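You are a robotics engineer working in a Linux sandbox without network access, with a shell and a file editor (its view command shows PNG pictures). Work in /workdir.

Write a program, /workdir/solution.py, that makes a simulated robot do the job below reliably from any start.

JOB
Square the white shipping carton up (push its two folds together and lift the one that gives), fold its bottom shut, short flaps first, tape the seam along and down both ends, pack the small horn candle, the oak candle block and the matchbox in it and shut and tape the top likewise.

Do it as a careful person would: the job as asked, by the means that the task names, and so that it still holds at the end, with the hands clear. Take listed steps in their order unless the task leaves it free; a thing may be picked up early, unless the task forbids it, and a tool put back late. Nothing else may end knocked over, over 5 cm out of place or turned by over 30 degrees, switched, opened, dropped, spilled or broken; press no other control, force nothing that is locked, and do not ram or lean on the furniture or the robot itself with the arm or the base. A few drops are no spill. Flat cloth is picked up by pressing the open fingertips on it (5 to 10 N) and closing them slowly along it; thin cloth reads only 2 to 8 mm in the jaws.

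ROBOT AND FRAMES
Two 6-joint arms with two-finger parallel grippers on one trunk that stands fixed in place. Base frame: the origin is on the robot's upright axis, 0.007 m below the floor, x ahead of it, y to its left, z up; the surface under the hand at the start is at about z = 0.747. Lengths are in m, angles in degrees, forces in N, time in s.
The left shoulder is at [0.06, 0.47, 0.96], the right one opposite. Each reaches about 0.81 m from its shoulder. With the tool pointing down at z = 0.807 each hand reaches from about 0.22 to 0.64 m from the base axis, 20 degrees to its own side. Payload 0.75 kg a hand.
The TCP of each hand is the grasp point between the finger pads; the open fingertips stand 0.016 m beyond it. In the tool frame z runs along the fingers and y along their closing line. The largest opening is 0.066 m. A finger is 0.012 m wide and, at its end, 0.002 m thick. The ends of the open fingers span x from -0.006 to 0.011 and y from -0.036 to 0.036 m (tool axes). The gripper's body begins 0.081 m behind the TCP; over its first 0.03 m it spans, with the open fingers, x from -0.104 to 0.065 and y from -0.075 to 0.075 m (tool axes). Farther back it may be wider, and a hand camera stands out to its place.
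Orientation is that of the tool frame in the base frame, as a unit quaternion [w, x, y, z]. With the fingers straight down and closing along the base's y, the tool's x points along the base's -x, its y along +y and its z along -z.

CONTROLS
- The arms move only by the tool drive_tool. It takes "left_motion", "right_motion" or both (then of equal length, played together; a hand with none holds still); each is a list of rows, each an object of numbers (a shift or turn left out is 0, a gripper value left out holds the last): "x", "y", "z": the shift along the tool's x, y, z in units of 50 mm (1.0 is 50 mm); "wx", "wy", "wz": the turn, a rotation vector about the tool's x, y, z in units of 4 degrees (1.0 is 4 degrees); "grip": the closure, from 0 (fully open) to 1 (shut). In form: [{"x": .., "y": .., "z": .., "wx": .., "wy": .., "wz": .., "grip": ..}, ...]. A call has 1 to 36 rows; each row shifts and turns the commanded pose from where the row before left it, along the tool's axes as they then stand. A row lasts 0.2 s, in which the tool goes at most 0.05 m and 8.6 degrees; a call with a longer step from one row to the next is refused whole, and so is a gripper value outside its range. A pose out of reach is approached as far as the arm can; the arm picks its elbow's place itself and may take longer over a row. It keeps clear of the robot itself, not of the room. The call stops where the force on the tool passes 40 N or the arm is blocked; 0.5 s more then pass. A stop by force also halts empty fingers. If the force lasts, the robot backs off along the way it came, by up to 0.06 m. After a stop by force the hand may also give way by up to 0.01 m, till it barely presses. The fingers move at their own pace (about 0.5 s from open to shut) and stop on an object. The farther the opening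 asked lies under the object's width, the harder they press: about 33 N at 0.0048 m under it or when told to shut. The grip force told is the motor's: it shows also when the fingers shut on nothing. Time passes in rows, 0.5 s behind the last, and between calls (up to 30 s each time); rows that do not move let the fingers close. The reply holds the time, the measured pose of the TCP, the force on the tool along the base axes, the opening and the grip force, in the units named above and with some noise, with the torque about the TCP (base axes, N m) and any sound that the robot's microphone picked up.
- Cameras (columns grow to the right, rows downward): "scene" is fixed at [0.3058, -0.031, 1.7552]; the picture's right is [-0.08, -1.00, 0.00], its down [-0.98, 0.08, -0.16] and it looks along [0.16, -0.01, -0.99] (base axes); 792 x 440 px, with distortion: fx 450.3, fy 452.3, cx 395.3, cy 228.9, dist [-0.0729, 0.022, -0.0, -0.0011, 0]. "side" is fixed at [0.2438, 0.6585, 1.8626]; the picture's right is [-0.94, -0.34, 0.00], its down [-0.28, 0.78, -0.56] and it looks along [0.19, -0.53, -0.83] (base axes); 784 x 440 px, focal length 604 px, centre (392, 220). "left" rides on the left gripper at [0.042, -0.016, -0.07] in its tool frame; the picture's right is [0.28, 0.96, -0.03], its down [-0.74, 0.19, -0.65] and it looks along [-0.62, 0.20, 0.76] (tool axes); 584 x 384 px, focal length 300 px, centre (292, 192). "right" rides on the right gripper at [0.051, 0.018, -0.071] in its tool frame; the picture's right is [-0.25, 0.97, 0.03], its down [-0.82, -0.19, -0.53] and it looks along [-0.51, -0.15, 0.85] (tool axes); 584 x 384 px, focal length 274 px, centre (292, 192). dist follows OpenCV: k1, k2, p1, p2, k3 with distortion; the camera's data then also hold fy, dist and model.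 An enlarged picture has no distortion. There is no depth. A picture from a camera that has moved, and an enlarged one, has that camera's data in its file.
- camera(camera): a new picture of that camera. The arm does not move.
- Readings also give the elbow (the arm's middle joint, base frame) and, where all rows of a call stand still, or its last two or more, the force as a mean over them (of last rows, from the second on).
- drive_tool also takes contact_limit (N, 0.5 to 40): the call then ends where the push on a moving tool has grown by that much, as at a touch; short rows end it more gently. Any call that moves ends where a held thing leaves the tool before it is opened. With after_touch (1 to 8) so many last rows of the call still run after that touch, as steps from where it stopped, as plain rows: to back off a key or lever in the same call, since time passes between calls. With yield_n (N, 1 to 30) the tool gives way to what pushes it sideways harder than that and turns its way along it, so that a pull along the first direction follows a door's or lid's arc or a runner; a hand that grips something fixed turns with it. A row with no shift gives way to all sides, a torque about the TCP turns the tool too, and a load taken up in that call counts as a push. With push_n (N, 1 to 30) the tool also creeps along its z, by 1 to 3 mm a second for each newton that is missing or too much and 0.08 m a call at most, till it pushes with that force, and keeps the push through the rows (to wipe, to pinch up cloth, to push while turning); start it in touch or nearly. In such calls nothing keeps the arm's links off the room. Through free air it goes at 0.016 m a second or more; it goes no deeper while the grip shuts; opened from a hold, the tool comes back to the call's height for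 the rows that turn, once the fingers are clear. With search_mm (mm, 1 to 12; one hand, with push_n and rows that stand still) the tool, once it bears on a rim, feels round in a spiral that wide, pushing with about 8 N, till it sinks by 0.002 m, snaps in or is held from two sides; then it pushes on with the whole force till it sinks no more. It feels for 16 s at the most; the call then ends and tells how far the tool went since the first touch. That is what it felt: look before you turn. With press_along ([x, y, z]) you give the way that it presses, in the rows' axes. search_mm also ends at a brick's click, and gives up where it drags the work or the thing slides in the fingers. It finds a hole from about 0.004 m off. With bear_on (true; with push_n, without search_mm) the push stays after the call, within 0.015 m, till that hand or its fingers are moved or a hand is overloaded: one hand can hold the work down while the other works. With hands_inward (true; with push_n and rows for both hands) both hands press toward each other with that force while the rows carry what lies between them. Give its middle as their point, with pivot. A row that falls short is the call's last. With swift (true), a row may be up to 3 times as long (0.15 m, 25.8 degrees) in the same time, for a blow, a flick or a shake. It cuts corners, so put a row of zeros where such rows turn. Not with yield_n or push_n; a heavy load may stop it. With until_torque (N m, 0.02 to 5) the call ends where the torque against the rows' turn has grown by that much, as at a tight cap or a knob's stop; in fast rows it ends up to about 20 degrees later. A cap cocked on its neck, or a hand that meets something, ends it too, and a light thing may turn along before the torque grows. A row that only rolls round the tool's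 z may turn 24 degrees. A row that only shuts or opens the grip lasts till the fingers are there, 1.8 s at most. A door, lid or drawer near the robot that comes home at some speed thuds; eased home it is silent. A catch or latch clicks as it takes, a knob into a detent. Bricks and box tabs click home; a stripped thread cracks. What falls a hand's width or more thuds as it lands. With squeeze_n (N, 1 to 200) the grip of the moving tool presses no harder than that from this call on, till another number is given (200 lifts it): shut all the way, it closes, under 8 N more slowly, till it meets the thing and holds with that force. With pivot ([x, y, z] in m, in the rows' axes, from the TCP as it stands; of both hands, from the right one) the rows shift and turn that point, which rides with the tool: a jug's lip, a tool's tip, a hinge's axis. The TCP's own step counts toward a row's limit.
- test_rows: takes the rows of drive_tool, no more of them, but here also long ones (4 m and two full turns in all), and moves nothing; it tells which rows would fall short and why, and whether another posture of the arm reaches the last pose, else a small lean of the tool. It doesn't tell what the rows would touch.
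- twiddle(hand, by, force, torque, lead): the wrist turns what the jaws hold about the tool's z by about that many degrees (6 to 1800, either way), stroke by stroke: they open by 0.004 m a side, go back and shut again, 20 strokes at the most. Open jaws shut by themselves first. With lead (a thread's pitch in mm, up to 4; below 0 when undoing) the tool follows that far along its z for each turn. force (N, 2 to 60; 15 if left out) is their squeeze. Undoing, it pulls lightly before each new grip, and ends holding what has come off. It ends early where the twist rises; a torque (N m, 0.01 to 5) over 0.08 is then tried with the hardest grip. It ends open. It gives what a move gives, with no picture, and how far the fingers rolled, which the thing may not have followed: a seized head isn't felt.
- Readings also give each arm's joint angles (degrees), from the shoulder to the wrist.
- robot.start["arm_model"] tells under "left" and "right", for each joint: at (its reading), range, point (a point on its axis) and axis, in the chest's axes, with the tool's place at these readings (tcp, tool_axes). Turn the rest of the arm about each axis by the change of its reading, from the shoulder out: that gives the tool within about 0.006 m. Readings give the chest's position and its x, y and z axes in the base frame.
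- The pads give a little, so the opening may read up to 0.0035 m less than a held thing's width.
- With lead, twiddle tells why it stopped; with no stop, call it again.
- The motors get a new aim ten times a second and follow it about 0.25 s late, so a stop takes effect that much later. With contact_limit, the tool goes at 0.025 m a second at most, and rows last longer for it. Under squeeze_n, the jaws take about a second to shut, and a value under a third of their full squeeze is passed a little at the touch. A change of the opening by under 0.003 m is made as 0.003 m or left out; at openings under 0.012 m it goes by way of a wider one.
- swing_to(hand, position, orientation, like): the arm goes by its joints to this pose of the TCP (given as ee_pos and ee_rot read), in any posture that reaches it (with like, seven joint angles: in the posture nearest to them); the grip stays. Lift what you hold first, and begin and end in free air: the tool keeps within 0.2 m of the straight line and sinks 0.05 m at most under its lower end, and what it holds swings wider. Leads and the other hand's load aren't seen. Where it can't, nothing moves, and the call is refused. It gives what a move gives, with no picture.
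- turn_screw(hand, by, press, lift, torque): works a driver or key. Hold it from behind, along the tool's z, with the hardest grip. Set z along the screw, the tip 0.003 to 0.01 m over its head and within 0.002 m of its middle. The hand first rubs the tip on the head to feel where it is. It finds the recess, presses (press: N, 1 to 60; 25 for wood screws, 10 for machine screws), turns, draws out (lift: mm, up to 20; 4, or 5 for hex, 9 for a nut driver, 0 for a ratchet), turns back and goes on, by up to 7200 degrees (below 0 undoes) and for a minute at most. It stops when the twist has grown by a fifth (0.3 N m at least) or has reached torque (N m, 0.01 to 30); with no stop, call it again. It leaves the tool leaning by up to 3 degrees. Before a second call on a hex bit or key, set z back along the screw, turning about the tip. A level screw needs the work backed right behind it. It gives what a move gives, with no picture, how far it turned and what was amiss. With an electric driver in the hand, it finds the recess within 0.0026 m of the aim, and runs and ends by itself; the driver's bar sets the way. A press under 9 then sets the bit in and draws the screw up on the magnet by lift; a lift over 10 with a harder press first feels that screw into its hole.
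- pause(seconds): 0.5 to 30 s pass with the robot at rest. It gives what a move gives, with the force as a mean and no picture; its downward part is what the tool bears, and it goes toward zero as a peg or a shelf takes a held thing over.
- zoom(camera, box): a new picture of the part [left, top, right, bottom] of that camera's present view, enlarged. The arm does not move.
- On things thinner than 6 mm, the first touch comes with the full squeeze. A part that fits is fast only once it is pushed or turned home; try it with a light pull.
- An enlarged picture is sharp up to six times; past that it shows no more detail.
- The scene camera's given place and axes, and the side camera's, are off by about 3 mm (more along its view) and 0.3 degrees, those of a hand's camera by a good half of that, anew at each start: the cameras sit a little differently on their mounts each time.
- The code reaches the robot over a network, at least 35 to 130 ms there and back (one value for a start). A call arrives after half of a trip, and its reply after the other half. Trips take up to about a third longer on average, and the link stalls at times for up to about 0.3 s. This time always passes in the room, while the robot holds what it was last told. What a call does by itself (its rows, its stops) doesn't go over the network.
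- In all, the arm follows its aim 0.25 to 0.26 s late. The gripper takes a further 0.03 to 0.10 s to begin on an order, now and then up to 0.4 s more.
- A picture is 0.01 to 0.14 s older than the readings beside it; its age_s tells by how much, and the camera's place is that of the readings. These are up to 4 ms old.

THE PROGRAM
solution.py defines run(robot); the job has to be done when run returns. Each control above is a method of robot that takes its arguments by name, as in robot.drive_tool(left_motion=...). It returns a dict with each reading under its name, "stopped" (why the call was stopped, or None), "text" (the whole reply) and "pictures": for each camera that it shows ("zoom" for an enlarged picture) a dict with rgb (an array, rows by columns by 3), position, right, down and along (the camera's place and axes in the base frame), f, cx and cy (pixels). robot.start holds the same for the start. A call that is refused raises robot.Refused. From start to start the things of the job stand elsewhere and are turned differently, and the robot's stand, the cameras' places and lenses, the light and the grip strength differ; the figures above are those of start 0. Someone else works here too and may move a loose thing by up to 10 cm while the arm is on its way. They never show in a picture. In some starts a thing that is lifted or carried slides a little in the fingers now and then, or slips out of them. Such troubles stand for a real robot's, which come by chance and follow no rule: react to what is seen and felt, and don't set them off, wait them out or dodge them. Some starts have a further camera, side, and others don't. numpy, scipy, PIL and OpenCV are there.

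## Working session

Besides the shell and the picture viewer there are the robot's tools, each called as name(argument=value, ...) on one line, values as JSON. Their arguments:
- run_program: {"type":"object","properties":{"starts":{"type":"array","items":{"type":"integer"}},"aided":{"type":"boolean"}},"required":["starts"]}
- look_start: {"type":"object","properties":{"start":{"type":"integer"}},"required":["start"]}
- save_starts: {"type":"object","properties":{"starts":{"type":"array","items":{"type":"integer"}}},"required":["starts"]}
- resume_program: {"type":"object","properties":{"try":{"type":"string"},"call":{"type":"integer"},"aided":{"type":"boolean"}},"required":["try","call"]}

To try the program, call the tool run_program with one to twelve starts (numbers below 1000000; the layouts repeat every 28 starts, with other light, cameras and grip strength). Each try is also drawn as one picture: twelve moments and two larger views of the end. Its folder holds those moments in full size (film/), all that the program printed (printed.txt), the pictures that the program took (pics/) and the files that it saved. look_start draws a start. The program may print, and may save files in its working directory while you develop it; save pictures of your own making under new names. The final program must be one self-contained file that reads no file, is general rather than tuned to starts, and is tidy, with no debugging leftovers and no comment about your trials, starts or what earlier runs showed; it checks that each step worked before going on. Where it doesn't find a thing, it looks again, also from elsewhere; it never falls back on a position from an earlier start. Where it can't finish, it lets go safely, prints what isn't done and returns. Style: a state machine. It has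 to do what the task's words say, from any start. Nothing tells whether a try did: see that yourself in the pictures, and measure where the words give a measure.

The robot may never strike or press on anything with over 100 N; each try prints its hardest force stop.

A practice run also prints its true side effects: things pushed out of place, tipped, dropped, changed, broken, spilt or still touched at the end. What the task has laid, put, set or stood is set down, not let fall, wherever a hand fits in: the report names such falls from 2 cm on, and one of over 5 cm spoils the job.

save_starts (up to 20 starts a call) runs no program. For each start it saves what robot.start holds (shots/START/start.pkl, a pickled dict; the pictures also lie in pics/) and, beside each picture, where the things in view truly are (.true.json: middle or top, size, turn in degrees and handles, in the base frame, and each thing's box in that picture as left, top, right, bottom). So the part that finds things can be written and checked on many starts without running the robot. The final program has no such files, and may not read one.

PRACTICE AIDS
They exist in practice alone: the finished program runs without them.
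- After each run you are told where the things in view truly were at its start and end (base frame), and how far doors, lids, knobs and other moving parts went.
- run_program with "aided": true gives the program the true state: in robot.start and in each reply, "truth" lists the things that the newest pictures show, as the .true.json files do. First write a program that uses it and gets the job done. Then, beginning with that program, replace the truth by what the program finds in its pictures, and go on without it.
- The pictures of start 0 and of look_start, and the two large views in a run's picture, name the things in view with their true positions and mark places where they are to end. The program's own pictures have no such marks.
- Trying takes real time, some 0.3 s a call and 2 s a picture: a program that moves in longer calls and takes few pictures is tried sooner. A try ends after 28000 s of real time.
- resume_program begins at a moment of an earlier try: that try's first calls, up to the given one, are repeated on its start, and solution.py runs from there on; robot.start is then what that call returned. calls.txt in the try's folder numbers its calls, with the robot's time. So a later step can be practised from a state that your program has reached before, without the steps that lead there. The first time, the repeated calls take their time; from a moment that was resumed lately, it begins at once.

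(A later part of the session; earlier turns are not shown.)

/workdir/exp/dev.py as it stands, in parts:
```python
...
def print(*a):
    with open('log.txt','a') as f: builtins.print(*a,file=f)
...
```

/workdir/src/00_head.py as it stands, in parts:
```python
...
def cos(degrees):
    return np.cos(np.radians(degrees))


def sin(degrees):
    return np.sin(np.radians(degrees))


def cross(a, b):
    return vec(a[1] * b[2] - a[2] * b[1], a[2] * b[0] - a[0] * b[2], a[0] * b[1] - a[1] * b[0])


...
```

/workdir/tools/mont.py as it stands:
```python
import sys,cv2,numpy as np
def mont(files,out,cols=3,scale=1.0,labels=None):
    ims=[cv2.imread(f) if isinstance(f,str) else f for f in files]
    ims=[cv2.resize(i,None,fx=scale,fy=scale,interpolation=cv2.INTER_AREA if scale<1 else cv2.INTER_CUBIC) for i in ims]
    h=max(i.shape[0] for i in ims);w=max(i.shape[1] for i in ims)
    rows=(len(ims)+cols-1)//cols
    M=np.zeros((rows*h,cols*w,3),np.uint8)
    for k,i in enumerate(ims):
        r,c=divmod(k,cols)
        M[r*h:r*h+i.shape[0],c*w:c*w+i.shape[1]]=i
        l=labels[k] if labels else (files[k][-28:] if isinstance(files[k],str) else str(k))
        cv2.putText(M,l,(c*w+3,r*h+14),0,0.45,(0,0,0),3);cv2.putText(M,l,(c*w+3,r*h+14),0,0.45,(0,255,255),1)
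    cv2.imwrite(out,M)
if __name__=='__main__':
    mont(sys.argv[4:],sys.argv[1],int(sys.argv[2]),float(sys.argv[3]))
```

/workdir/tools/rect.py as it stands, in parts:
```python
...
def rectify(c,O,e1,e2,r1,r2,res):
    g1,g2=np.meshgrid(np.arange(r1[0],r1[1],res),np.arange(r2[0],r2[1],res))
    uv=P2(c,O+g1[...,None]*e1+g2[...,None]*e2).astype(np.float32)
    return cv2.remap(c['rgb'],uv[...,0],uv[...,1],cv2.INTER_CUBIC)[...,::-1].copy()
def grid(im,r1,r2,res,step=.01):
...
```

View /workdir/v/a.jpg

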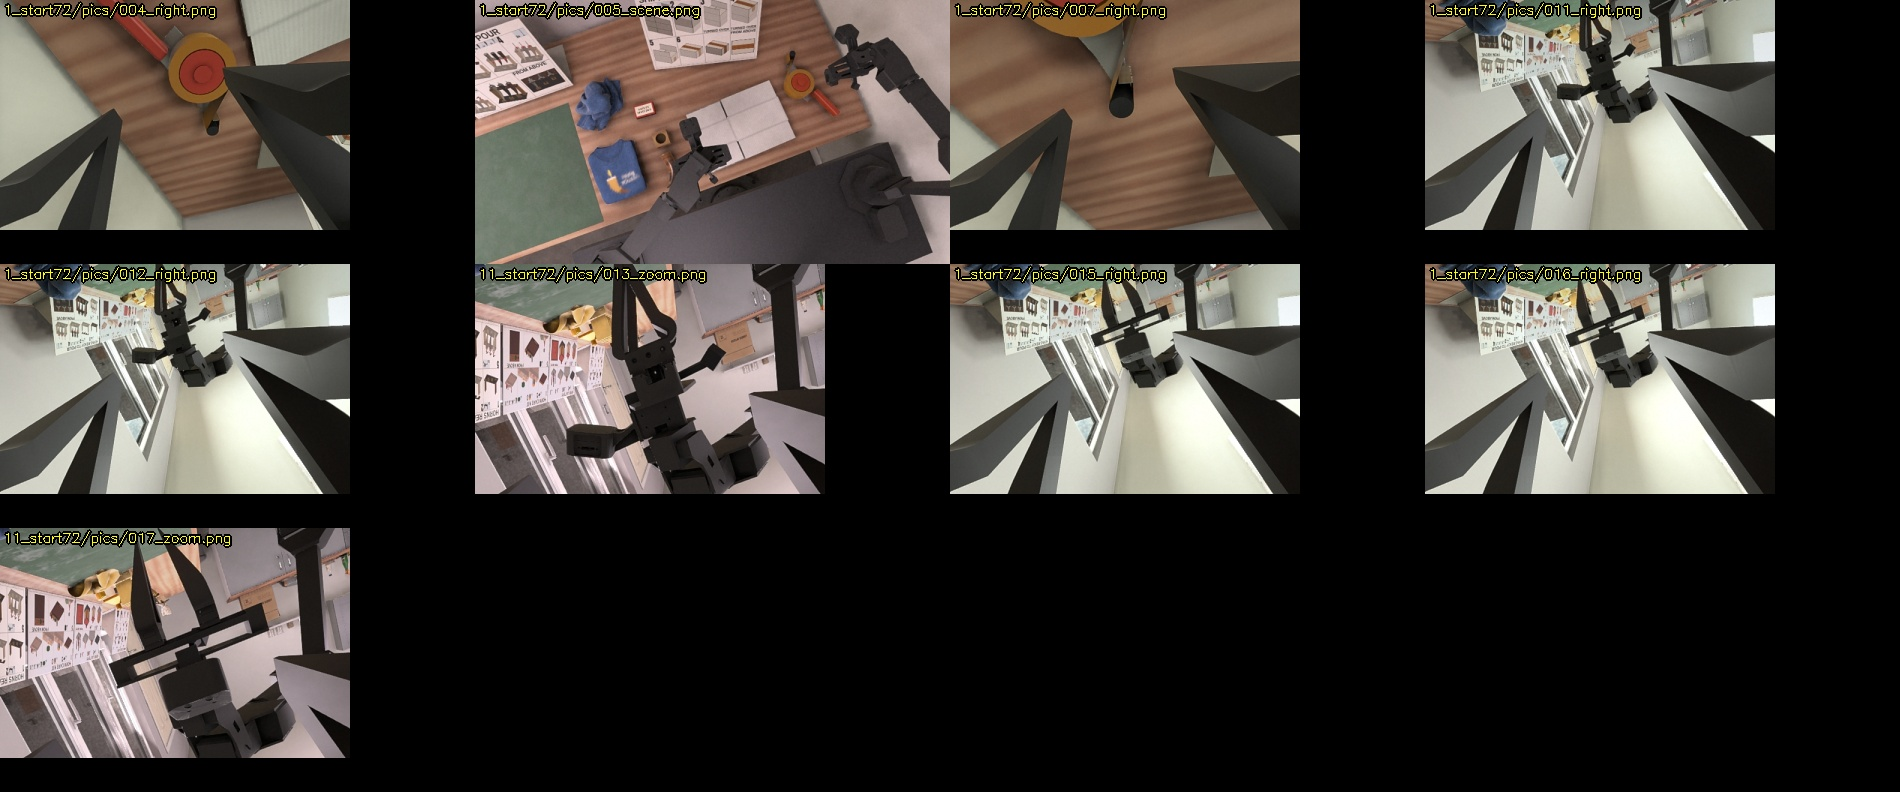

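```bash
cd /workdir && ls -R src exp tools | head -80 && cat src/00_head.py src/10_motion.py
```

```text
exp:
dev.py
e1.py
e2.py
e3.py
e4.py
e5.py
e6.py
e7.py
f1.py
lib.py

src:
00_head.py
10_motion.py

tools:
calfit.py
calmodel.py
last.sh
mk.sh
mont.py
rect.py
x.sh
"""Sets a shipping carton up, tapes its bottom, packs it and tapes its top."""
import itertools
from collections import namedtuple

import cv2
import numpy as np
from scipy.ndimage import map_coordinates
from scipy.optimize import least_squares
from scipy.spatial.transform import Rotation

X, Y, Z = np.eye(3)
ZERO = np.zeros(3)


class Trouble(Exception):
    """A step did not work."""


# ---------------------------------------------------------------- geometry

def vec(*values):
    return np.array(values, float)


def norm(v):
    return float(np.sqrt(np.dot(v, v)))


def unit(v):
    return v / norm(v)


def cos(degrees):
    return np.cos(np.radians(degrees))


def sin(degrees):
    return np.sin(np.radians(degrees))


def cross(a, b):
    return vec(a[1] * b[2] - a[2] * b[1], a[2] * b[0] - a[0] * b[2], a[0] * b[1] - a[1] * b[0])


def heading(degrees):
    return vec(cos(degrees), sin(degrees), 0)


def bearing(v):
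    return float(np.degrees(np.arctan2(v[1], v[0])))


def wrap(degrees, period=360):
    return (degrees + period / 2) % period - period / 2


def exp_rot(v):
    return cv2.Rodrigues(np.asarray(v, float))[0]


def log_rot(R):
    return Rotation.from_matrix(R).as_rotvec()


def turn(axis, degrees):
    return exp_rot(unit(axis) * np.radians(degrees))


def angle_between(R1, R2):
    return float(np.degrees(np.arccos(np.clip((np.sum(R1 * R2) - 1) / 2, -1, 1))))


def frame(z, x=None, y=None):
    """Axes with the given z, and x or y as near as can be to the given one."""
    z = unit(z)
    x = unit(cross(y, z)) if x is None else unit(x - z * (x @ z))
    return np.column_stack([x, cross(z, x), z])


# ---------------------------------------------------------------- the arms

UPPER_ARM, FOREARM, HAND_LENGTH, ELBOW_CRANK = 0.3059, 0.3, 0.1997, np.radians(11.25)
JOINT_LIMITS = np.radians([[-170, 170], [-100, 67], [22, 174], [-170, 170], [-101, 122], [-171, 171]])
STIFFNESS = vec(82, 230, 280, 55, 120, 35)                     # N m per radian
SAG = np.radians([0, 0.16, 0.145, 0.7, 0.45, 0])               # per N m of the arm's weight
DEAD_BAND = np.radians([0.21, 0.56, 0.35, 0.07, 0.04, 0.22])   # what friction holds back
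TIP = vec(0, 0, 0.016)

# A pose of the TCP, with the jaws' opening and the force to press with at the point `at`.
Way = namedtuple('Way', 'p R opening force at', defaults=(None, ZERO, TIP))


def placed(point, R, opening=None, force=ZERO, at=TIP):
    """The way point that brings the point `at` of the tool to `point`."""
    return Way(point - R @ at, R, opening, force, at)


def rot_y(a):
    c, s = np.cos(a), np.sin(a)
    return np.array([[c, 0, s], [0, 1, 0], [-s, 0, c]])


def rot_z(a):
    c, s = np.cos(a), np.sin(a)
    return np.array([[c, -s, 0], [s, c, 0], [0, 0, 1]])


class Arm:
    """Kinematics of one arm, as its motors read it and as the cameras find it."""

    def __init__(self, name):
        self.name = name
        self.sign = -1 if name == 'left' else 1
        self.shoulder = vec(0.06, -0.47 * self.sign, 0.96)
        self.offsets = np.zeros(6)
        self.shift = np.zeros(3)
        self.lean = turn(Y, 0.5)
        self.dead_band = DEAD_BAND.copy()
        self.bias = np.zeros(6)
        self.direction = np.zeros(6)
        self.load = None
        self.read = self.q = self.command = self.way = None
        self.width = self.squeeze = 0.0
        self.force = ZERO

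    def chain(self, q):
        """TCP, tool axes, joint points and joint axes of the ideal arm."""
        s = self.sign
        base = rot_z(s * q[0])
        elbow = self.shoulder + base @ rot_y(q[1] + ELBOW_CRANK)[:, 2] * UPPER_ARM
        fore = base @ rot_y(q[1] + q[2])
        wrist = elbow + fore[:, 2] * FOREARM
        rolled = fore @ rot_z(s * q[3])
        R = rolled @ rot_y(q[4]) @ rot_z(s * q[5])
        points = np.array([self.shoulder, self.shoulder, elbow, wrist, wrist, wrist])
        axes = np.array([Z * s, base[:, 1], base[:, 1], fore[:, 2] * s, rolled[:, 1], R[:, 2] * s])
        return wrist + R[:, 2] * HAND_LENGTH, R, points, axes

    def true_pose(self, q):
        p, R = self.chain(q + self.offsets)[:2]
        return self.shoulder + self.shift + self.lean @ (p - self.shoulder), self.lean @ R

    def pose(self):
        return self.true_pose(self.read)

    def point(self, at=TIP):
        p, R = self.pose()
        return p + R @ at

    def solve(self, p, R, near=None):
        """Joint readings for a true pose, or None where it is out of reach."""
        s = self.sign
        R = self.lean.T @ R
        w = self.lean.T @ (p - self.shoulder - self.shift) - R[:, 2] * HAND_LENGTH
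        d = norm(w)
        if not 0.1 < d < UPPER_ARM + FOREARM:
            return None
        waist = np.arctan2(w[1], w[0])
        lift = (np.arctan2(np.hypot(w[0], w[1]), w[2]) - ELBOW_CRANK
                - np.arccos((UPPER_ARM ** 2 + d * d - FOREARM ** 2) / (2 * UPPER_ARM * d)))
        bend = np.pi + ELBOW_CRANK - np.arccos(
            (UPPER_ARM ** 2 + FOREARM ** 2 - d * d) / (2 * UPPER_ARM * FOREARM))
        M = (rot_z(waist) @ rot_y(lift + bend)).T @ R
        roll, spin = np.arctan2(M[1, 2], M[0, 2]), np.arctan2(M[2, 1], -M[2, 0])
        pitch = np.arccos(np.clip(M[2, 2], -1, 1))
        both = [vec(s * waist, lift, bend, s * roll, pitch, s * spin),
                vec(s * waist, lift, bend, s * (roll - np.pi * np.sign(roll)), -pitch,
                    s * (spin - np.pi * np.sign(spin)))]
        if near is None:
            q = both[int(abs(roll) > np.radians(125))]
        else:
            q = min(both, key=lambda c: abs(c[3] - near[3]) + abs(c[4] - near[4]))
        q = q - self.offsets
        return q if np.all(q > JOINT_LIMITS[:, 0]) and np.all(q < JOINT_LIMITS[:, 1]) else None

    def give(self, q, force, at):
        """How far the soft joints lag behind their command under weight and force."""
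        p, R, points, axes = self.chain(q)

        def torque(point, f):
            return np.sum(axes * np.cross(point - points, f), axis=1)

        elbow, wrist = points[2], points[3]
        weight = (torque(self.shoulder * 0.35 + elbow * 0.65, -7.85 * Z) * vec(1, 1, 0, 0, 0, 0)
                  + torque(elbow * 0.4 + wrist * 0.6, -6.87 * Z) * vec(1, 1, 1, 0, 0, 0)
                  + torque(wrist + R @ vec(-0.01, 0, 0.085), -7.85 * Z))
        outer = torque(p + R @ at, -force)
        if self.load is not None:
            outer += torque(p + R @ self.load[1], -Z * self.load[0])
        return SAG * weight + outer / STIFFNESS

    def aim(self, q, force, at):
        """The pose to command so that the joints come to rest at q."""
        self.direction = np.clip(self.direction + (q - self.q) / np.radians(0.12), -1, 1)
        self.q = q
        return self.chain(q - self.give(q, force, at) - self.bias + self.dead_band * self.direction)[:2]

    def take(self, reply):
        self.read = np.radians(np.delete(reply[self.name + '_joint angles'], 2))
        w, x, y, z = reply[self.name + '_ee_rot']
        self.read_pose = vec(*reply[self.name + '_ee_pos']), Rotation.from_quat([x, y, z, w]).as_matrix()
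        p, R, points, axes = self.chain(self.read)
        jacobian = np.cross(axes, p - points).T
        self.read = self.read + jacobian.T @ np.linalg.solve(
            jacobian @ jacobian.T + 0.01 * np.eye(3), self.read_pose[0] - p)
        self.width = reply[self.name + '_width']
        self.squeeze = reply[self.name + '_gripper_force']
        self.force = vec(*reply[self.name + '_ft_force'])

    def stand(self):
        """Plan on from where the arm really is."""
        self.q = self.read
        self.way = Way(*self.pose())

    def shifted(self, step=ZERO, opening=None, force=ZERO):
        return Way(self.way.p + step, self.way.R, opening, force, self.way.at)


def blend(a, b, t):
    """The way point at the fraction t from a to b; b's point `at` goes straight."""
    R = a.R @ exp_rot(log_rot(a.R.T @ b.R) * t)
    point = (a.p + a.R @ b.at) * (1 - t) + (b.p + b.R @ b.at) * t
    return placed(point, R, b.opening, a.force * (1 - t) + b.force * t, b.at)


def closure(opening):
    return float(np.clip(1 - opening / 0.066, 0, 1))


class Body:
    """Turns way points into rows and plays them."""

    def __init__(self, robot):
        self.robot = robot
        self.left, self.right = self.arms = Arm('left'), Arm('right')
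        self.take(robot.start if 'left_ee_pos' in robot.start else robot.pause(seconds=0.5))
        for arm in self.arms:
            arm.stand()

    def take(self, reply):
        self.reply = reply
        if 'left_ee_pos' in reply:
            for arm in self.arms:
                arm.take(reply)
        return reply

    def anchor(self, arm):
        """Gives the arm a commanded pose that is known exactly."""
        arm.stand()
        p, R = arm.aim(arm.q, ZERO, TIP)
        x, y, z, w = Rotation.from_matrix(R).as_quat()
        self.take(self.robot.swing_to(
            hand=arm.name, position=p.tolist(), orientation=[float(v) for v in (w, x, y, z)],
            like=np.insert(np.degrees(arm.read), 2, 0).tolist()))
        arm.command = p, R

    def move(self, ways, speed=0.14, spin=30, rest=0, **options):
        """Takes the arms in `ways` through their way points, in step with each other."""
        ways = {arm: w if isinstance(w, list) else [w] for arm, w in ways.items()}
        steps = {arm: [(arm.q, arm.way)] for arm in ways}
        for i in range(max(map(len, ways.values()))):
            legs = {arm: (steps[arm][-1][1], w[min(i, len(w) - 1)]) for arm, w in ways.items()}
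            seconds = max(max(norm(b.p - a.p) / speed, norm(b.p - a.p + (b.R - a.R) @ b.at) / speed,
                              angle_between(a.R, b.R) / spin, norm(b.force - a.force) / 20)
                          for a, b in legs.values())
            count = max(1, int(np.ceil(seconds / 0.2 - 0.05)))
            for arm, (a, b) in legs.items():
                for k in range(count):
                    way = blend(a, b, (k + 1) / count)
                    q = arm.solve(way.p, way.R, steps[arm][-1][0])
                    if q is None or np.abs(q - steps[arm][-1][0]).max() > 1.6:
                        raise Trouble('the %s hand cannot reach %s' % (arm.name, np.round(way.p, 3)))
                    steps[arm].append((q, way))
        return self.play({arm: s[1:] + s[-1:] * rest for arm, s in steps.items()}, **options)

    def sweep(self, paths, opening=None):
        """Takes the arms in `paths` through lists of joint postures."""
        steps = {}
        for arm, path in paths.items():
            steps[arm], last = [], arm.true_pose(arm.q)
            for a, b in zip([arm.q] + path, path):
                count = int(np.degrees(np.abs(b - a).max()) * 2) + 1
                for k in range(1, count + 1):
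                    q = a + (b - a) * k / count
                    p, R = arm.true_pose(q)
                    before = steps[arm][-1][0] if steps[arm] else arm.q
                    if (k == count or norm(p - last[0]) > 0.03 or angle_between(R, last[1]) > 6.3
                            or np.abs(q - before).max() > np.radians(9)):
                        steps[arm].append((q, Way(p, R, opening)))
                        last = p, R
        count = max(map(len, steps.values()))
        return self.play({arm: s + s[-1:] * (count - len(s)) for arm, s in steps.items()})

    def play(self, steps, **options):
        """Plays (posture, way point) steps; False if the robot stopped on the way."""
        rows = {arm: [] for arm in steps}
        for i in range(len(next(iter(steps.values())))):
            aims = {arm: arm.aim(s[i][0], s[i][1].force, s[i][1].at) for arm, s in steps.items()}
            parts = 1 + int(max(max(norm(p - arm.command[0]) / 0.049, angle_between(R, arm.command[1]) / 8.5)
                                for arm, (p, R) in aims.items()))
            for arm, (p, R) in aims.items():
                p0, R0 = arm.command
                spin = log_rot(R0.T @ R) / parts
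                arm.command, arm.way = (p, R), steps[arm][i][1]
                for k in range(parts):
                    shift = (R0 @ exp_rot(spin * k)).T @ (p - p0) / parts
                    values = np.r_[shift / 0.05, np.degrees(spin) / 4].tolist()
                    row = dict(zip(('x', 'y', 'z', 'wx', 'wy', 'wz'), values))
                    if arm.way.opening is not None:
                        row['grip'] = closure(arm.way.opening)
                    rows[arm].append(row)
        total = len(next(iter(rows.values())))
        for first in range(0, total, 36):
            motions = {arm.name + '_motion': r[first:first + 36] for arm, r in rows.items()}
            if self.take(self.robot.drive_tool(**motions, **options))['stopped']:
                self.stopped = self.reply['stopped']
                for arm in self.arms:
                    self.anchor(arm)
                return False
        return True

    def settle(self, *arms, within=0.0015):
        """Takes out what the free arms still lie off their way points."""
        for _ in range(2):
            off = [arm for arm in arms if norm(arm.point(arm.way.at) - arm.way.p - arm.way.R @ arm.way.at) > within]
            if not off:
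                return
            for arm in off:
                error = np.clip(arm.read - arm.q, -0.02, 0.02)
                arm.bias = np.clip(arm.bias + 0.8 * error, -0.02, 0.02)
            self.move({arm: arm.way for arm in off})

    def jaws(self, arm, opening, **options):
        return self.move({arm: arm.way._replace(opening=opening)}, rest=1, **options)
```

```bash
cd /workdir && cat exp/dev.py && cat exp/f1.py && cat tools/x.sh tools/last.sh tools/rect.py
```

```text
import pickle, json, builtins, glob, copy, time
np.set_printoptions(precision=4, suppress=True, linewidth=220)
def print(*a):
    with open('log.txt','a') as f: builtins.print(*a,file=f)
CAL={16:dict(left=([-.9,-.2,-.6,2.5,-.2,-1.9],[-3.1,2.2,.1],[-.1,.5]),right=([-.4,-.8,.6,1,-.3,-.4],[2.4,-.1,1.3],[.1,.5])),
     11:dict(left=([.4,-.3,0,-1.4,.1,.3],[.2,-.3,.6],[.2,.3]),right=([.4,-.6,0,-1.3,-.6,-.3],[-1.6,1.5,.6],[-.2,.7]))}
def loadall(f):
    o=[]
    with open(f,'rb') as f:
        while 1:
            try: o.append(pickle.load(f))
            except EOFError: return o
class Dev(Body):
    def __init__(s,robot,layout=None,resume=None):
        s.things={}; s.cams={}; s.clock=0; s.mem={}
        Body.__init__(s,robot)
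        if resume:
            L=[e for f in glob.glob(f'/workdir/runs/{resume}*/state.pkl') for e in loadall(f) if e[0]<=s.clock+.05]
            for a,d in zip(s.arms,L[-1][1]): a.__dict__.update(d); a.way=Way(*a.way); a.take(s.reply)
            s.mem=L[-1][2]; s.things=L[-1][3]; s.pic('scene'); s.save()
        else:
            for a in s.arms:
                if layout is not None:
                    o,t,r=CAL[layout][a.name]; a.offsets=np.radians(o); a.shift=vec(*t)/1e3; a.lean=exp_rot(np.radians([*r,0]))
                s.anchor(a)
    def take(s,r):
        for t in r.get('truth') or []: s.things[t['name'].replace('white shipping carton','').strip() or 'c']=dict(t,at=r.get('clock',s.clock))
        s.clock=r.get('clock',s.clock)
        if r.get('stopped'): print('STOPPED',s.clock,r['stopped'])
        ex=[l for l in r['text'].split('\n') if not l.startswith(('left_','right_','chest','clock','stop','taken')) and 'joints allow' not in l and 'cx and cy' not in l]
        if ex: print('  !',s.clock,' | '.join(ex))
        return Body.take(s,r)
    def save(s):
        with open('state.pkl','ab') as f: pickle.dump((s.clock,[dict(a.__dict__,way=tuple(a.way)) for a in s.arms],s.mem,s.things),f)
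    def play(s,steps,**o):
        r=Body.play(s,steps,**o); s.save(); return r
    def show(s,tag=''):
        o=f"[{tag}] t={s.clock}"
        for a in s.arms:
            p,R=a.pose()
            o+=f" {a.name[0].upper()} e={np.round((p-a.way.p)*1e3).astype(int)} r={angle_between(R,a.way.R):.1f} F={np.round(a.force).astype(int)} w={a.width*1e3:.0f}"
        c=s.things.get('c'); o+=f" | c={c['centre']} {c['yaw']:.0f} {c['tilt']} "
        for n,t in sorted(s.things.items()):
            if 'now' in t and n not in('back wall',) and not(n=='right wall' and s.things.get('left wall',t)['at']>=t['at'] and 'left wall' in s.things) and abs(t['now'])>.9: o+=''.join(w[0] for w in n.split())+f"={t['now']:.0f}"+('?' if t['at']<s.clock else '')+' '
        print(o)
    def pic(s,cam):
        c=s.take(s.robot.camera(camera=cam))['pictures'][cam]; s.cams[cam]=c; return c
    def zoom(s,cam,p,half=0.25):
        if cam not in s.cams or cam in('left','right'): s.cams[cam]=s.robot.start['pictures'][cam] if cam in s.robot.start.get('pictures',{}) and cam in('scene','side') else s.pic(cam)
        c=s.cams[cam]; d=p-c['position']; z=d@c['along']; u=c['cx']+c['f']*(d@c['right'])/z; v=c['cy']+c['f']*(d@c['down'])/z
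        H,Wd=c['rgb'].shape[:2]; w=min(half*c['f']/z,Wd/2); h=min(w*H/Wd,H/2)
        u=np.clip(u,w,Wd-w); v=np.clip(v,h,H-h)
        return s.take(s.robot.zoom(camera=cam,box=[int(u-w),int(v-h),int(u+w),int(v+h)]))['pictures']['zoom']
    def wait(s,t): s.take(s.robot.pause(seconds=t))
    def to(s,ways,opening=None):
        P={}
        for a,w in ways.items():
            P[a]=[a.solve(x.p,x.R) for x in (w if isinstance(w,list) else [w])]
            if any(q is None for q in P[a]): raise Trouble(f'to {a.name} {w}')
        return s.sweep(P,opening)
    def cframe(s):
        """hinge A mid point (table level), u, a ; carton lying on its front wall"""
        c=s.things['c']; u=heading(c['yaw']); return vec(*c['centre'])-Z*.002-u*.11,u,cross(Z,u)
def run(robot):
    b=Dev(robot,16); L,Rr=b.arms; b.show('start')
    O,u,a=b.cframe(); print(b.things.keys())
    D=frame(-Z,y=Y); shots=[]
    def snap(h):
        c=b.pic(h.name); shots.append((c,h.read_pose,h.pose(),L.pose(),Rr.pose()))
    # gun from above
    b.to({Rr:Way(vec(.44,-.42,.99),D),L:Way(vec(.33,.06,1.0),D)},None); b.show('a'); snap(Rr)
    b.pic('scene'); print(b.things.get('red tape gun'))
    g=b.things['red tape gun']; G=vec(*g['centre'])
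    b.move({Rr:Way(vec(.585,-.39,.87),D)}); b.show('b'); snap(Rr)
    b.move({Rr:Way(vec(.44,-.42,1.02),D)})
    # left hand from the side
    Rc=frame(turn(X,-14)@Y,x=-Z)
    b.to({Rr:Way(vec(.33,-.2,1.1),Rc)}); b.show('c'); snap(Rr); shots.append((b.zoom('right',vec(.33,.06,1.07),.17),)+shots[-1][1:])
    b.move({L:Way(vec(.33,.06,1.0),turn(Z,-90)@D,.02)}); b.show('d'); snap(Rr); shots.append((b.zoom('right',vec(.33,.06,1.07),.17),)+shots[-1][1:])
    b.settle(L,Rr); b.show('settled')
    pickle.dump((shots,g),open('shots.pkl','wb'))
#!/bin/bash
cd /workdir; cat src/00_head.py src/10_motion.py exp/dev.py "$@" > solution.py; python3 -m py_compile solution.py
#!/bin/bash
# montage of the program's pictures in a run: last.sh [cols] [scale] [run]
cd /workdir; R=${3:-$(ls -d runs/* | tail -1)}; F=$(ls $R/pics/*.png | grep -v '/000_'); echo $R $(echo $F | wc -w) pics
rm -f v/a.jpg; [ -n "$F" ] && python3 tools/mont.py v/a.jpg ${1:-3} ${2:-0.7} $F; cat $R/log.txt 2>/dev/null | cut -c1-260
import sys; sys.path.insert(0,'/workdir/exp')
from lib import *
from builtins import print
import cv2
def P2(c,P):
    d=P-c['position']; z=d@c['along']; x=d@c['right']/z; y=d@c['down']/z
    if 'dist' in c:
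        k=c['dist']; r2=x*x+y*y; g=1+k[0]*r2+k[1]*r2*r2
        x,y=x*g+2*k[2]*x*y+k[3]*(r2+2*x*x),y*g+k[2]*(r2+2*y*y)+2*k[3]*x*y
    return np.stack([c['cx']+c['f']*x-.5,c['cy']+c.get('fy',c['f'])*y-.5],-1)
def rectify(c,O,e1,e2,r1,r2,res):
    g1,g2=np.meshgrid(np.arange(r1[0],r1[1],res),np.arange(r2[0],r2[1],res))
    uv=P2(c,O+g1[...,None]*e1+g2[...,None]*e2).astype(np.float32)
    return cv2.remap(c['rgb'],uv[...,0],uv[...,1],cv2.INTER_CUBIC)[...,::-1].copy()
def grid(im,r1,r2,res,step=.01):
    for v in np.arange(np.ceil(r1[0]/step)*step,r1[1],step):
        x=int(round((v-r1[0])/res))
        for w in np.arange(np.ceil(r2[0]/step)*step,r2[1],step):
            y=int(round((w-r2[0])/res)); cv2.circle(im,(x,y),2 if round(v/step)%5==0 and round(w/step)%5==0 else 0,(255,0,0),-1)
        if round(v/step)%5==0: cv2.putText(im,str(round(v*1e3)),(x-10,12),0,.4,(0,255,255))
    for w in np.arange(np.ceil(r2[0]/step)*step,r2[1],step):
        if round(w/step)%5==0: cv2.putText(im,str(round(w*1e3)),(0,int((w-r2[0])/res)+4),0,.4,(0,255,255))
    return im
def loadpic(f):
    c={k:(np.array(v) if isinstance(v,list) else v) for k,v in json.load(open(f[:-4]+'.json')).items()}; c['rgb']=cv2.imread(f)[...,::-1].copy(); return c
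def trueflat(tr):
    T={t['name'][22:]:t for t in tr if 'carton' in t['name']}
    L={'':(.11,0),'left wall':(.075,0),'back wall':(.26,0),'right wall':(.295,0)}
    for e,s in(('top',1),('bottom',-1)):
        L.update({f'front {e} flap':(.11,s*.089),f'back {e} flap':(.26,s*.089),f'left {e} flap':(.075,s*.085),f'right {e} flap':(.295,s*.085)})
    a=np.array([complex(*L[k]) for k in T if k in L]); b=np.array([complex(*T[k]['centre'][:2]) for k in T if k in L])
    r=np.sum((b-b.mean())*np.conj(a-a.mean())); r/=abs(r); o=b.mean()-r*a.mean()
    zs=[T[k]['centre'][2]-{'':.002,'f':.002,'l':.0086,'b':.0112,'r':.0046}[k[:1]] for k in T if k in L]
    u=A(r.real,r.imag,0); return A(o.real,o.imag,np.mean(zs)),u,np.cross(Z,u)
```

```bash
cd /workdir && tools/last.sh 3 0.8; ls runs/011_start72/pics; python3 -c "
import pickle,numpy as np
np.set_printoptions(precision=4,suppress=True)
s,g=pickle.load(open('runs/011_start72/shots.pkl','rb'))
print(g)
for x in s: print(x[0]['rgb'].shape,x[0]['position'],x[0]['f'],x[1][0],x[2][0])
"
```

```text
runs/011_start72 9 pics
[start] t=1.5 L e=[0 0 0] r=0.1 F=[ 4 -3  1] w=66 R e=[0 0 0] r=0.1 F=[-2  0  0] w=66 | c=[0.413, -0.042, 0.749] -86 0 lw=2 
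dict_keys(['c', 'small horn candle', 'inside', 'oak candle block', 'matchbox', 'left bottom flap', 'front bottom flap', 'folded blue t-shirt', 'back bottom flap', 'left wall', 'back wall', 'left top flap', 'front top flap', 'back top flap'])
[a] t=4.7 L e=[-1  1 -2] r=0.2 F=[-6 13 -4] w=66 R e=[ 0 -2 -1] r=0.2 F=[9 2 2] w=66 | c=[0.413, -0.042, 0.749] -86 0 lw=2 
{'name': 'red tape gun', 'centre': [0.469, -0.413, 0.777], 'size': [0.307, 0.125, 0.058], 'yaw': 24.0, 'tilt': 0, 'foot_top_z': [0.748, 0.806], 'handles': [[0.39, -0.467, 0.777]], 'at': 4.7}
[b] t=6.8 L e=[-1  1 -2] r=0.2 F=[-7 13 -4] w=66 R e=[0 0 3] r=0.1 F=[-14  -3   0] w=66 | c=[0.413, -0.042, 0.749] -86 0 lw=2 
[c] t=13.6 L e=[-1  1 -2] r=0.2 F=[-6 12 -4] w=66 R e=[ 0 -1  0] r=0.3 F=[8 1 0] w=66 | c=[0.413, -0.042, 0.749] -86 0 lw=2 
[d] t=17.3 L e=[0 0 0] r=0.3 F=[-4  6 -2] w=20 R e=[ 0 -1  0] r=0.2 F=[8 1 1] w=66 | c=[0.413, -0.042, 0.749] -86 0 lw=2 
[settled] t=17.3 L e=[0 0 0] r=0.3 F=[-4  6 -2] w=20 R e=[ 0 -1  0] r=0.2 F=[8 1 1] w=66 | c=[0.413, -0.042, 0.749] -86 0 lw=2 
000_left.json
000_left.png
000_right.json
000_right.png
000_scene.json
000_scene.png
000_side.json
000_side.png
004_right.json
004_right.png
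005_scene.json
005_scene.png
007_right.json
007_right.png
011_right.json
011_right.png
012_right.json
012_right.png
013_zoom.json
013_zoom.png
015_right.json
015_right.png
016_right.json
016_right.png
017_zoom.json
017_zoom.png
{'name': 'red tape gun', 'centre': [0.469, -0.413, 0.777], 'size': [0.307, 0.125, 0.058], 'yaw': 24.0, 'tilt': 0, 'foot_top_z': [0.748, 0.806], 'handles': [[0.39, -0.467, 0.777]], 'at': 4.7}
(384, 584, 3) [ 0.3938 -0.4036  1.0582] 275.8 [ 0.4398 -0.4225  0.9886] [ 0.4402 -0.4222  0.9889]
(384, 584, 3) [ 0.5381 -0.3709  0.9412] 275.8 [ 0.5836 -0.3901  0.8717] [ 0.5846 -0.3905  0.8729]
(384, 584, 3) [ 0.3096 -0.2787  1.0715] 275.8 [ 0.3261 -0.199   1.097 ] [ 0.3301 -0.2015  1.1003]
(384, 584, 3) [ 0.3096 -0.2786  1.0715] 554.5 [ 0.3261 -0.199   1.097 ] [ 0.3301 -0.2015  1.1003]
(384, 584, 3) [ 0.3096 -0.2786  1.0715] 275.8 [ 0.3261 -0.1989  1.097 ] [ 0.3302 -0.2014  1.1003]
(384, 584, 3) [ 0.3096 -0.2786  1.0715] 554.5 [ 0.3261 -0.1989  1.097 ] [ 0.3302 -0.2014  1.1003]
```

View /workdir/v/a.jpg

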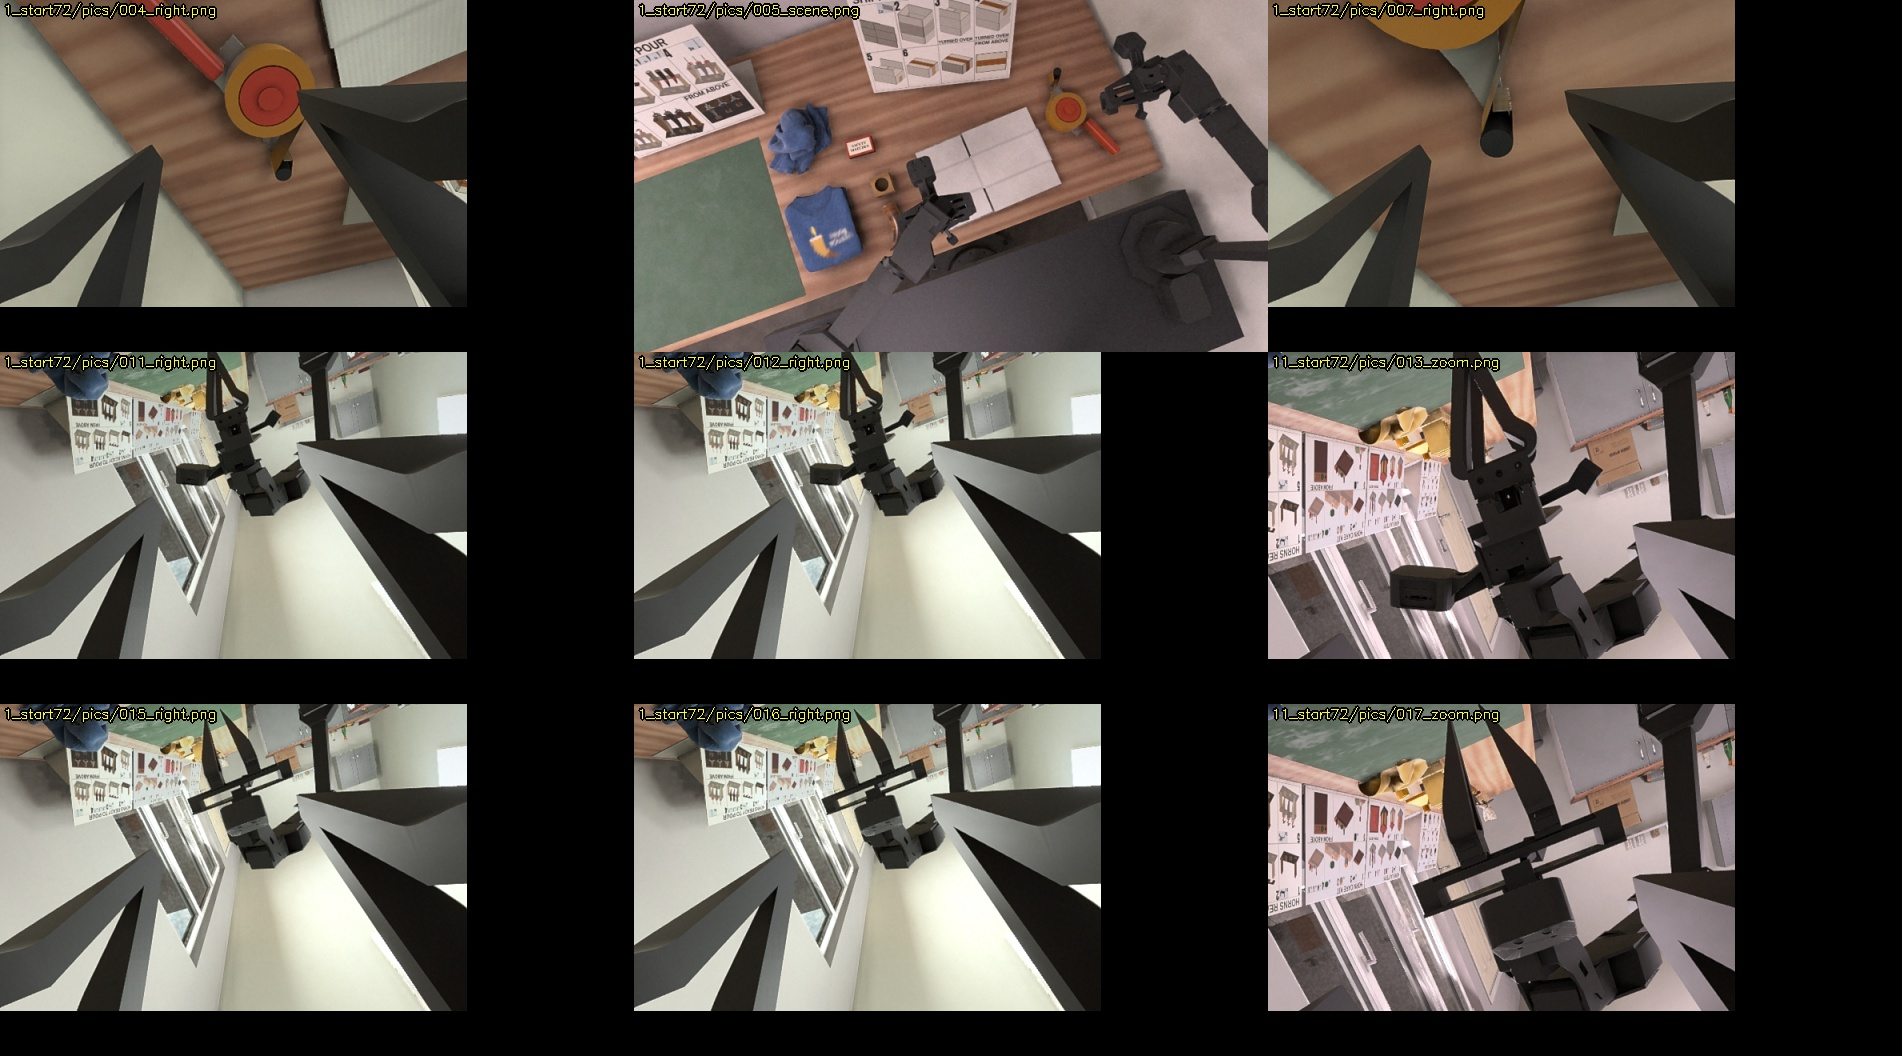

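```bash
cd /workdir && cat > /tmp/r.py <<'E'
import sys; sys.path.insert(0,'tools')
from rect import *
import pickle
s,g=pickle.load(open('runs/011_start72/shots.pkl','rb'))
def truecam(x):
    c=dict(x[0]); (p0,R0),(p1,R1)=x[1],x[2]; M=R1@R0.T
    c['position']=p1+M@(c['position']-p0)
    for k in('right','down','along'): c[k]=M@c[k]
    return c
e1=np.array([np.cos(np.radians(g['yaw'])),np.sin(np.radians(g['yaw'])),0]); e2=np.cross(e1,Z)
ims=[]
for i,z in((0,.802),(0,.752),(1,.802),(1,.752)):
    O=np.array([*g['centre'][:2],z]); r1=(-.17,.17); r2=(-.08,.08)
    im=rectify(truecam(s[i]),O,e1,e2,r1,r2,.0004); im=np.clip(im*1.5,0,255).astype(np.uint8)
    ims.append(grid(im,r1,r2,.0004))
cv2.imwrite('v/a.jpg',np.vstack([np.hstack(ims[:2]),np.hstack(ims[2:])]))
ims=[]
for i,ax in((3,0),(5,1)):
    p,R=s[i][3]; r1=(-.13,.13); r2=(-.27,.03)
    im=rectify(truecam(s[i]),p,R[:,ax],R[:,2],r1,r2,.0003); im=(255*(im/255.)**.6).astype(np.uint8)
    ims.append(grid(im,r1,r2,.0003))
cv2.imwrite('v/b.jpg',np.hstack(ims))
E
python3 /tmp/r.py
```

```text
(no output)
```

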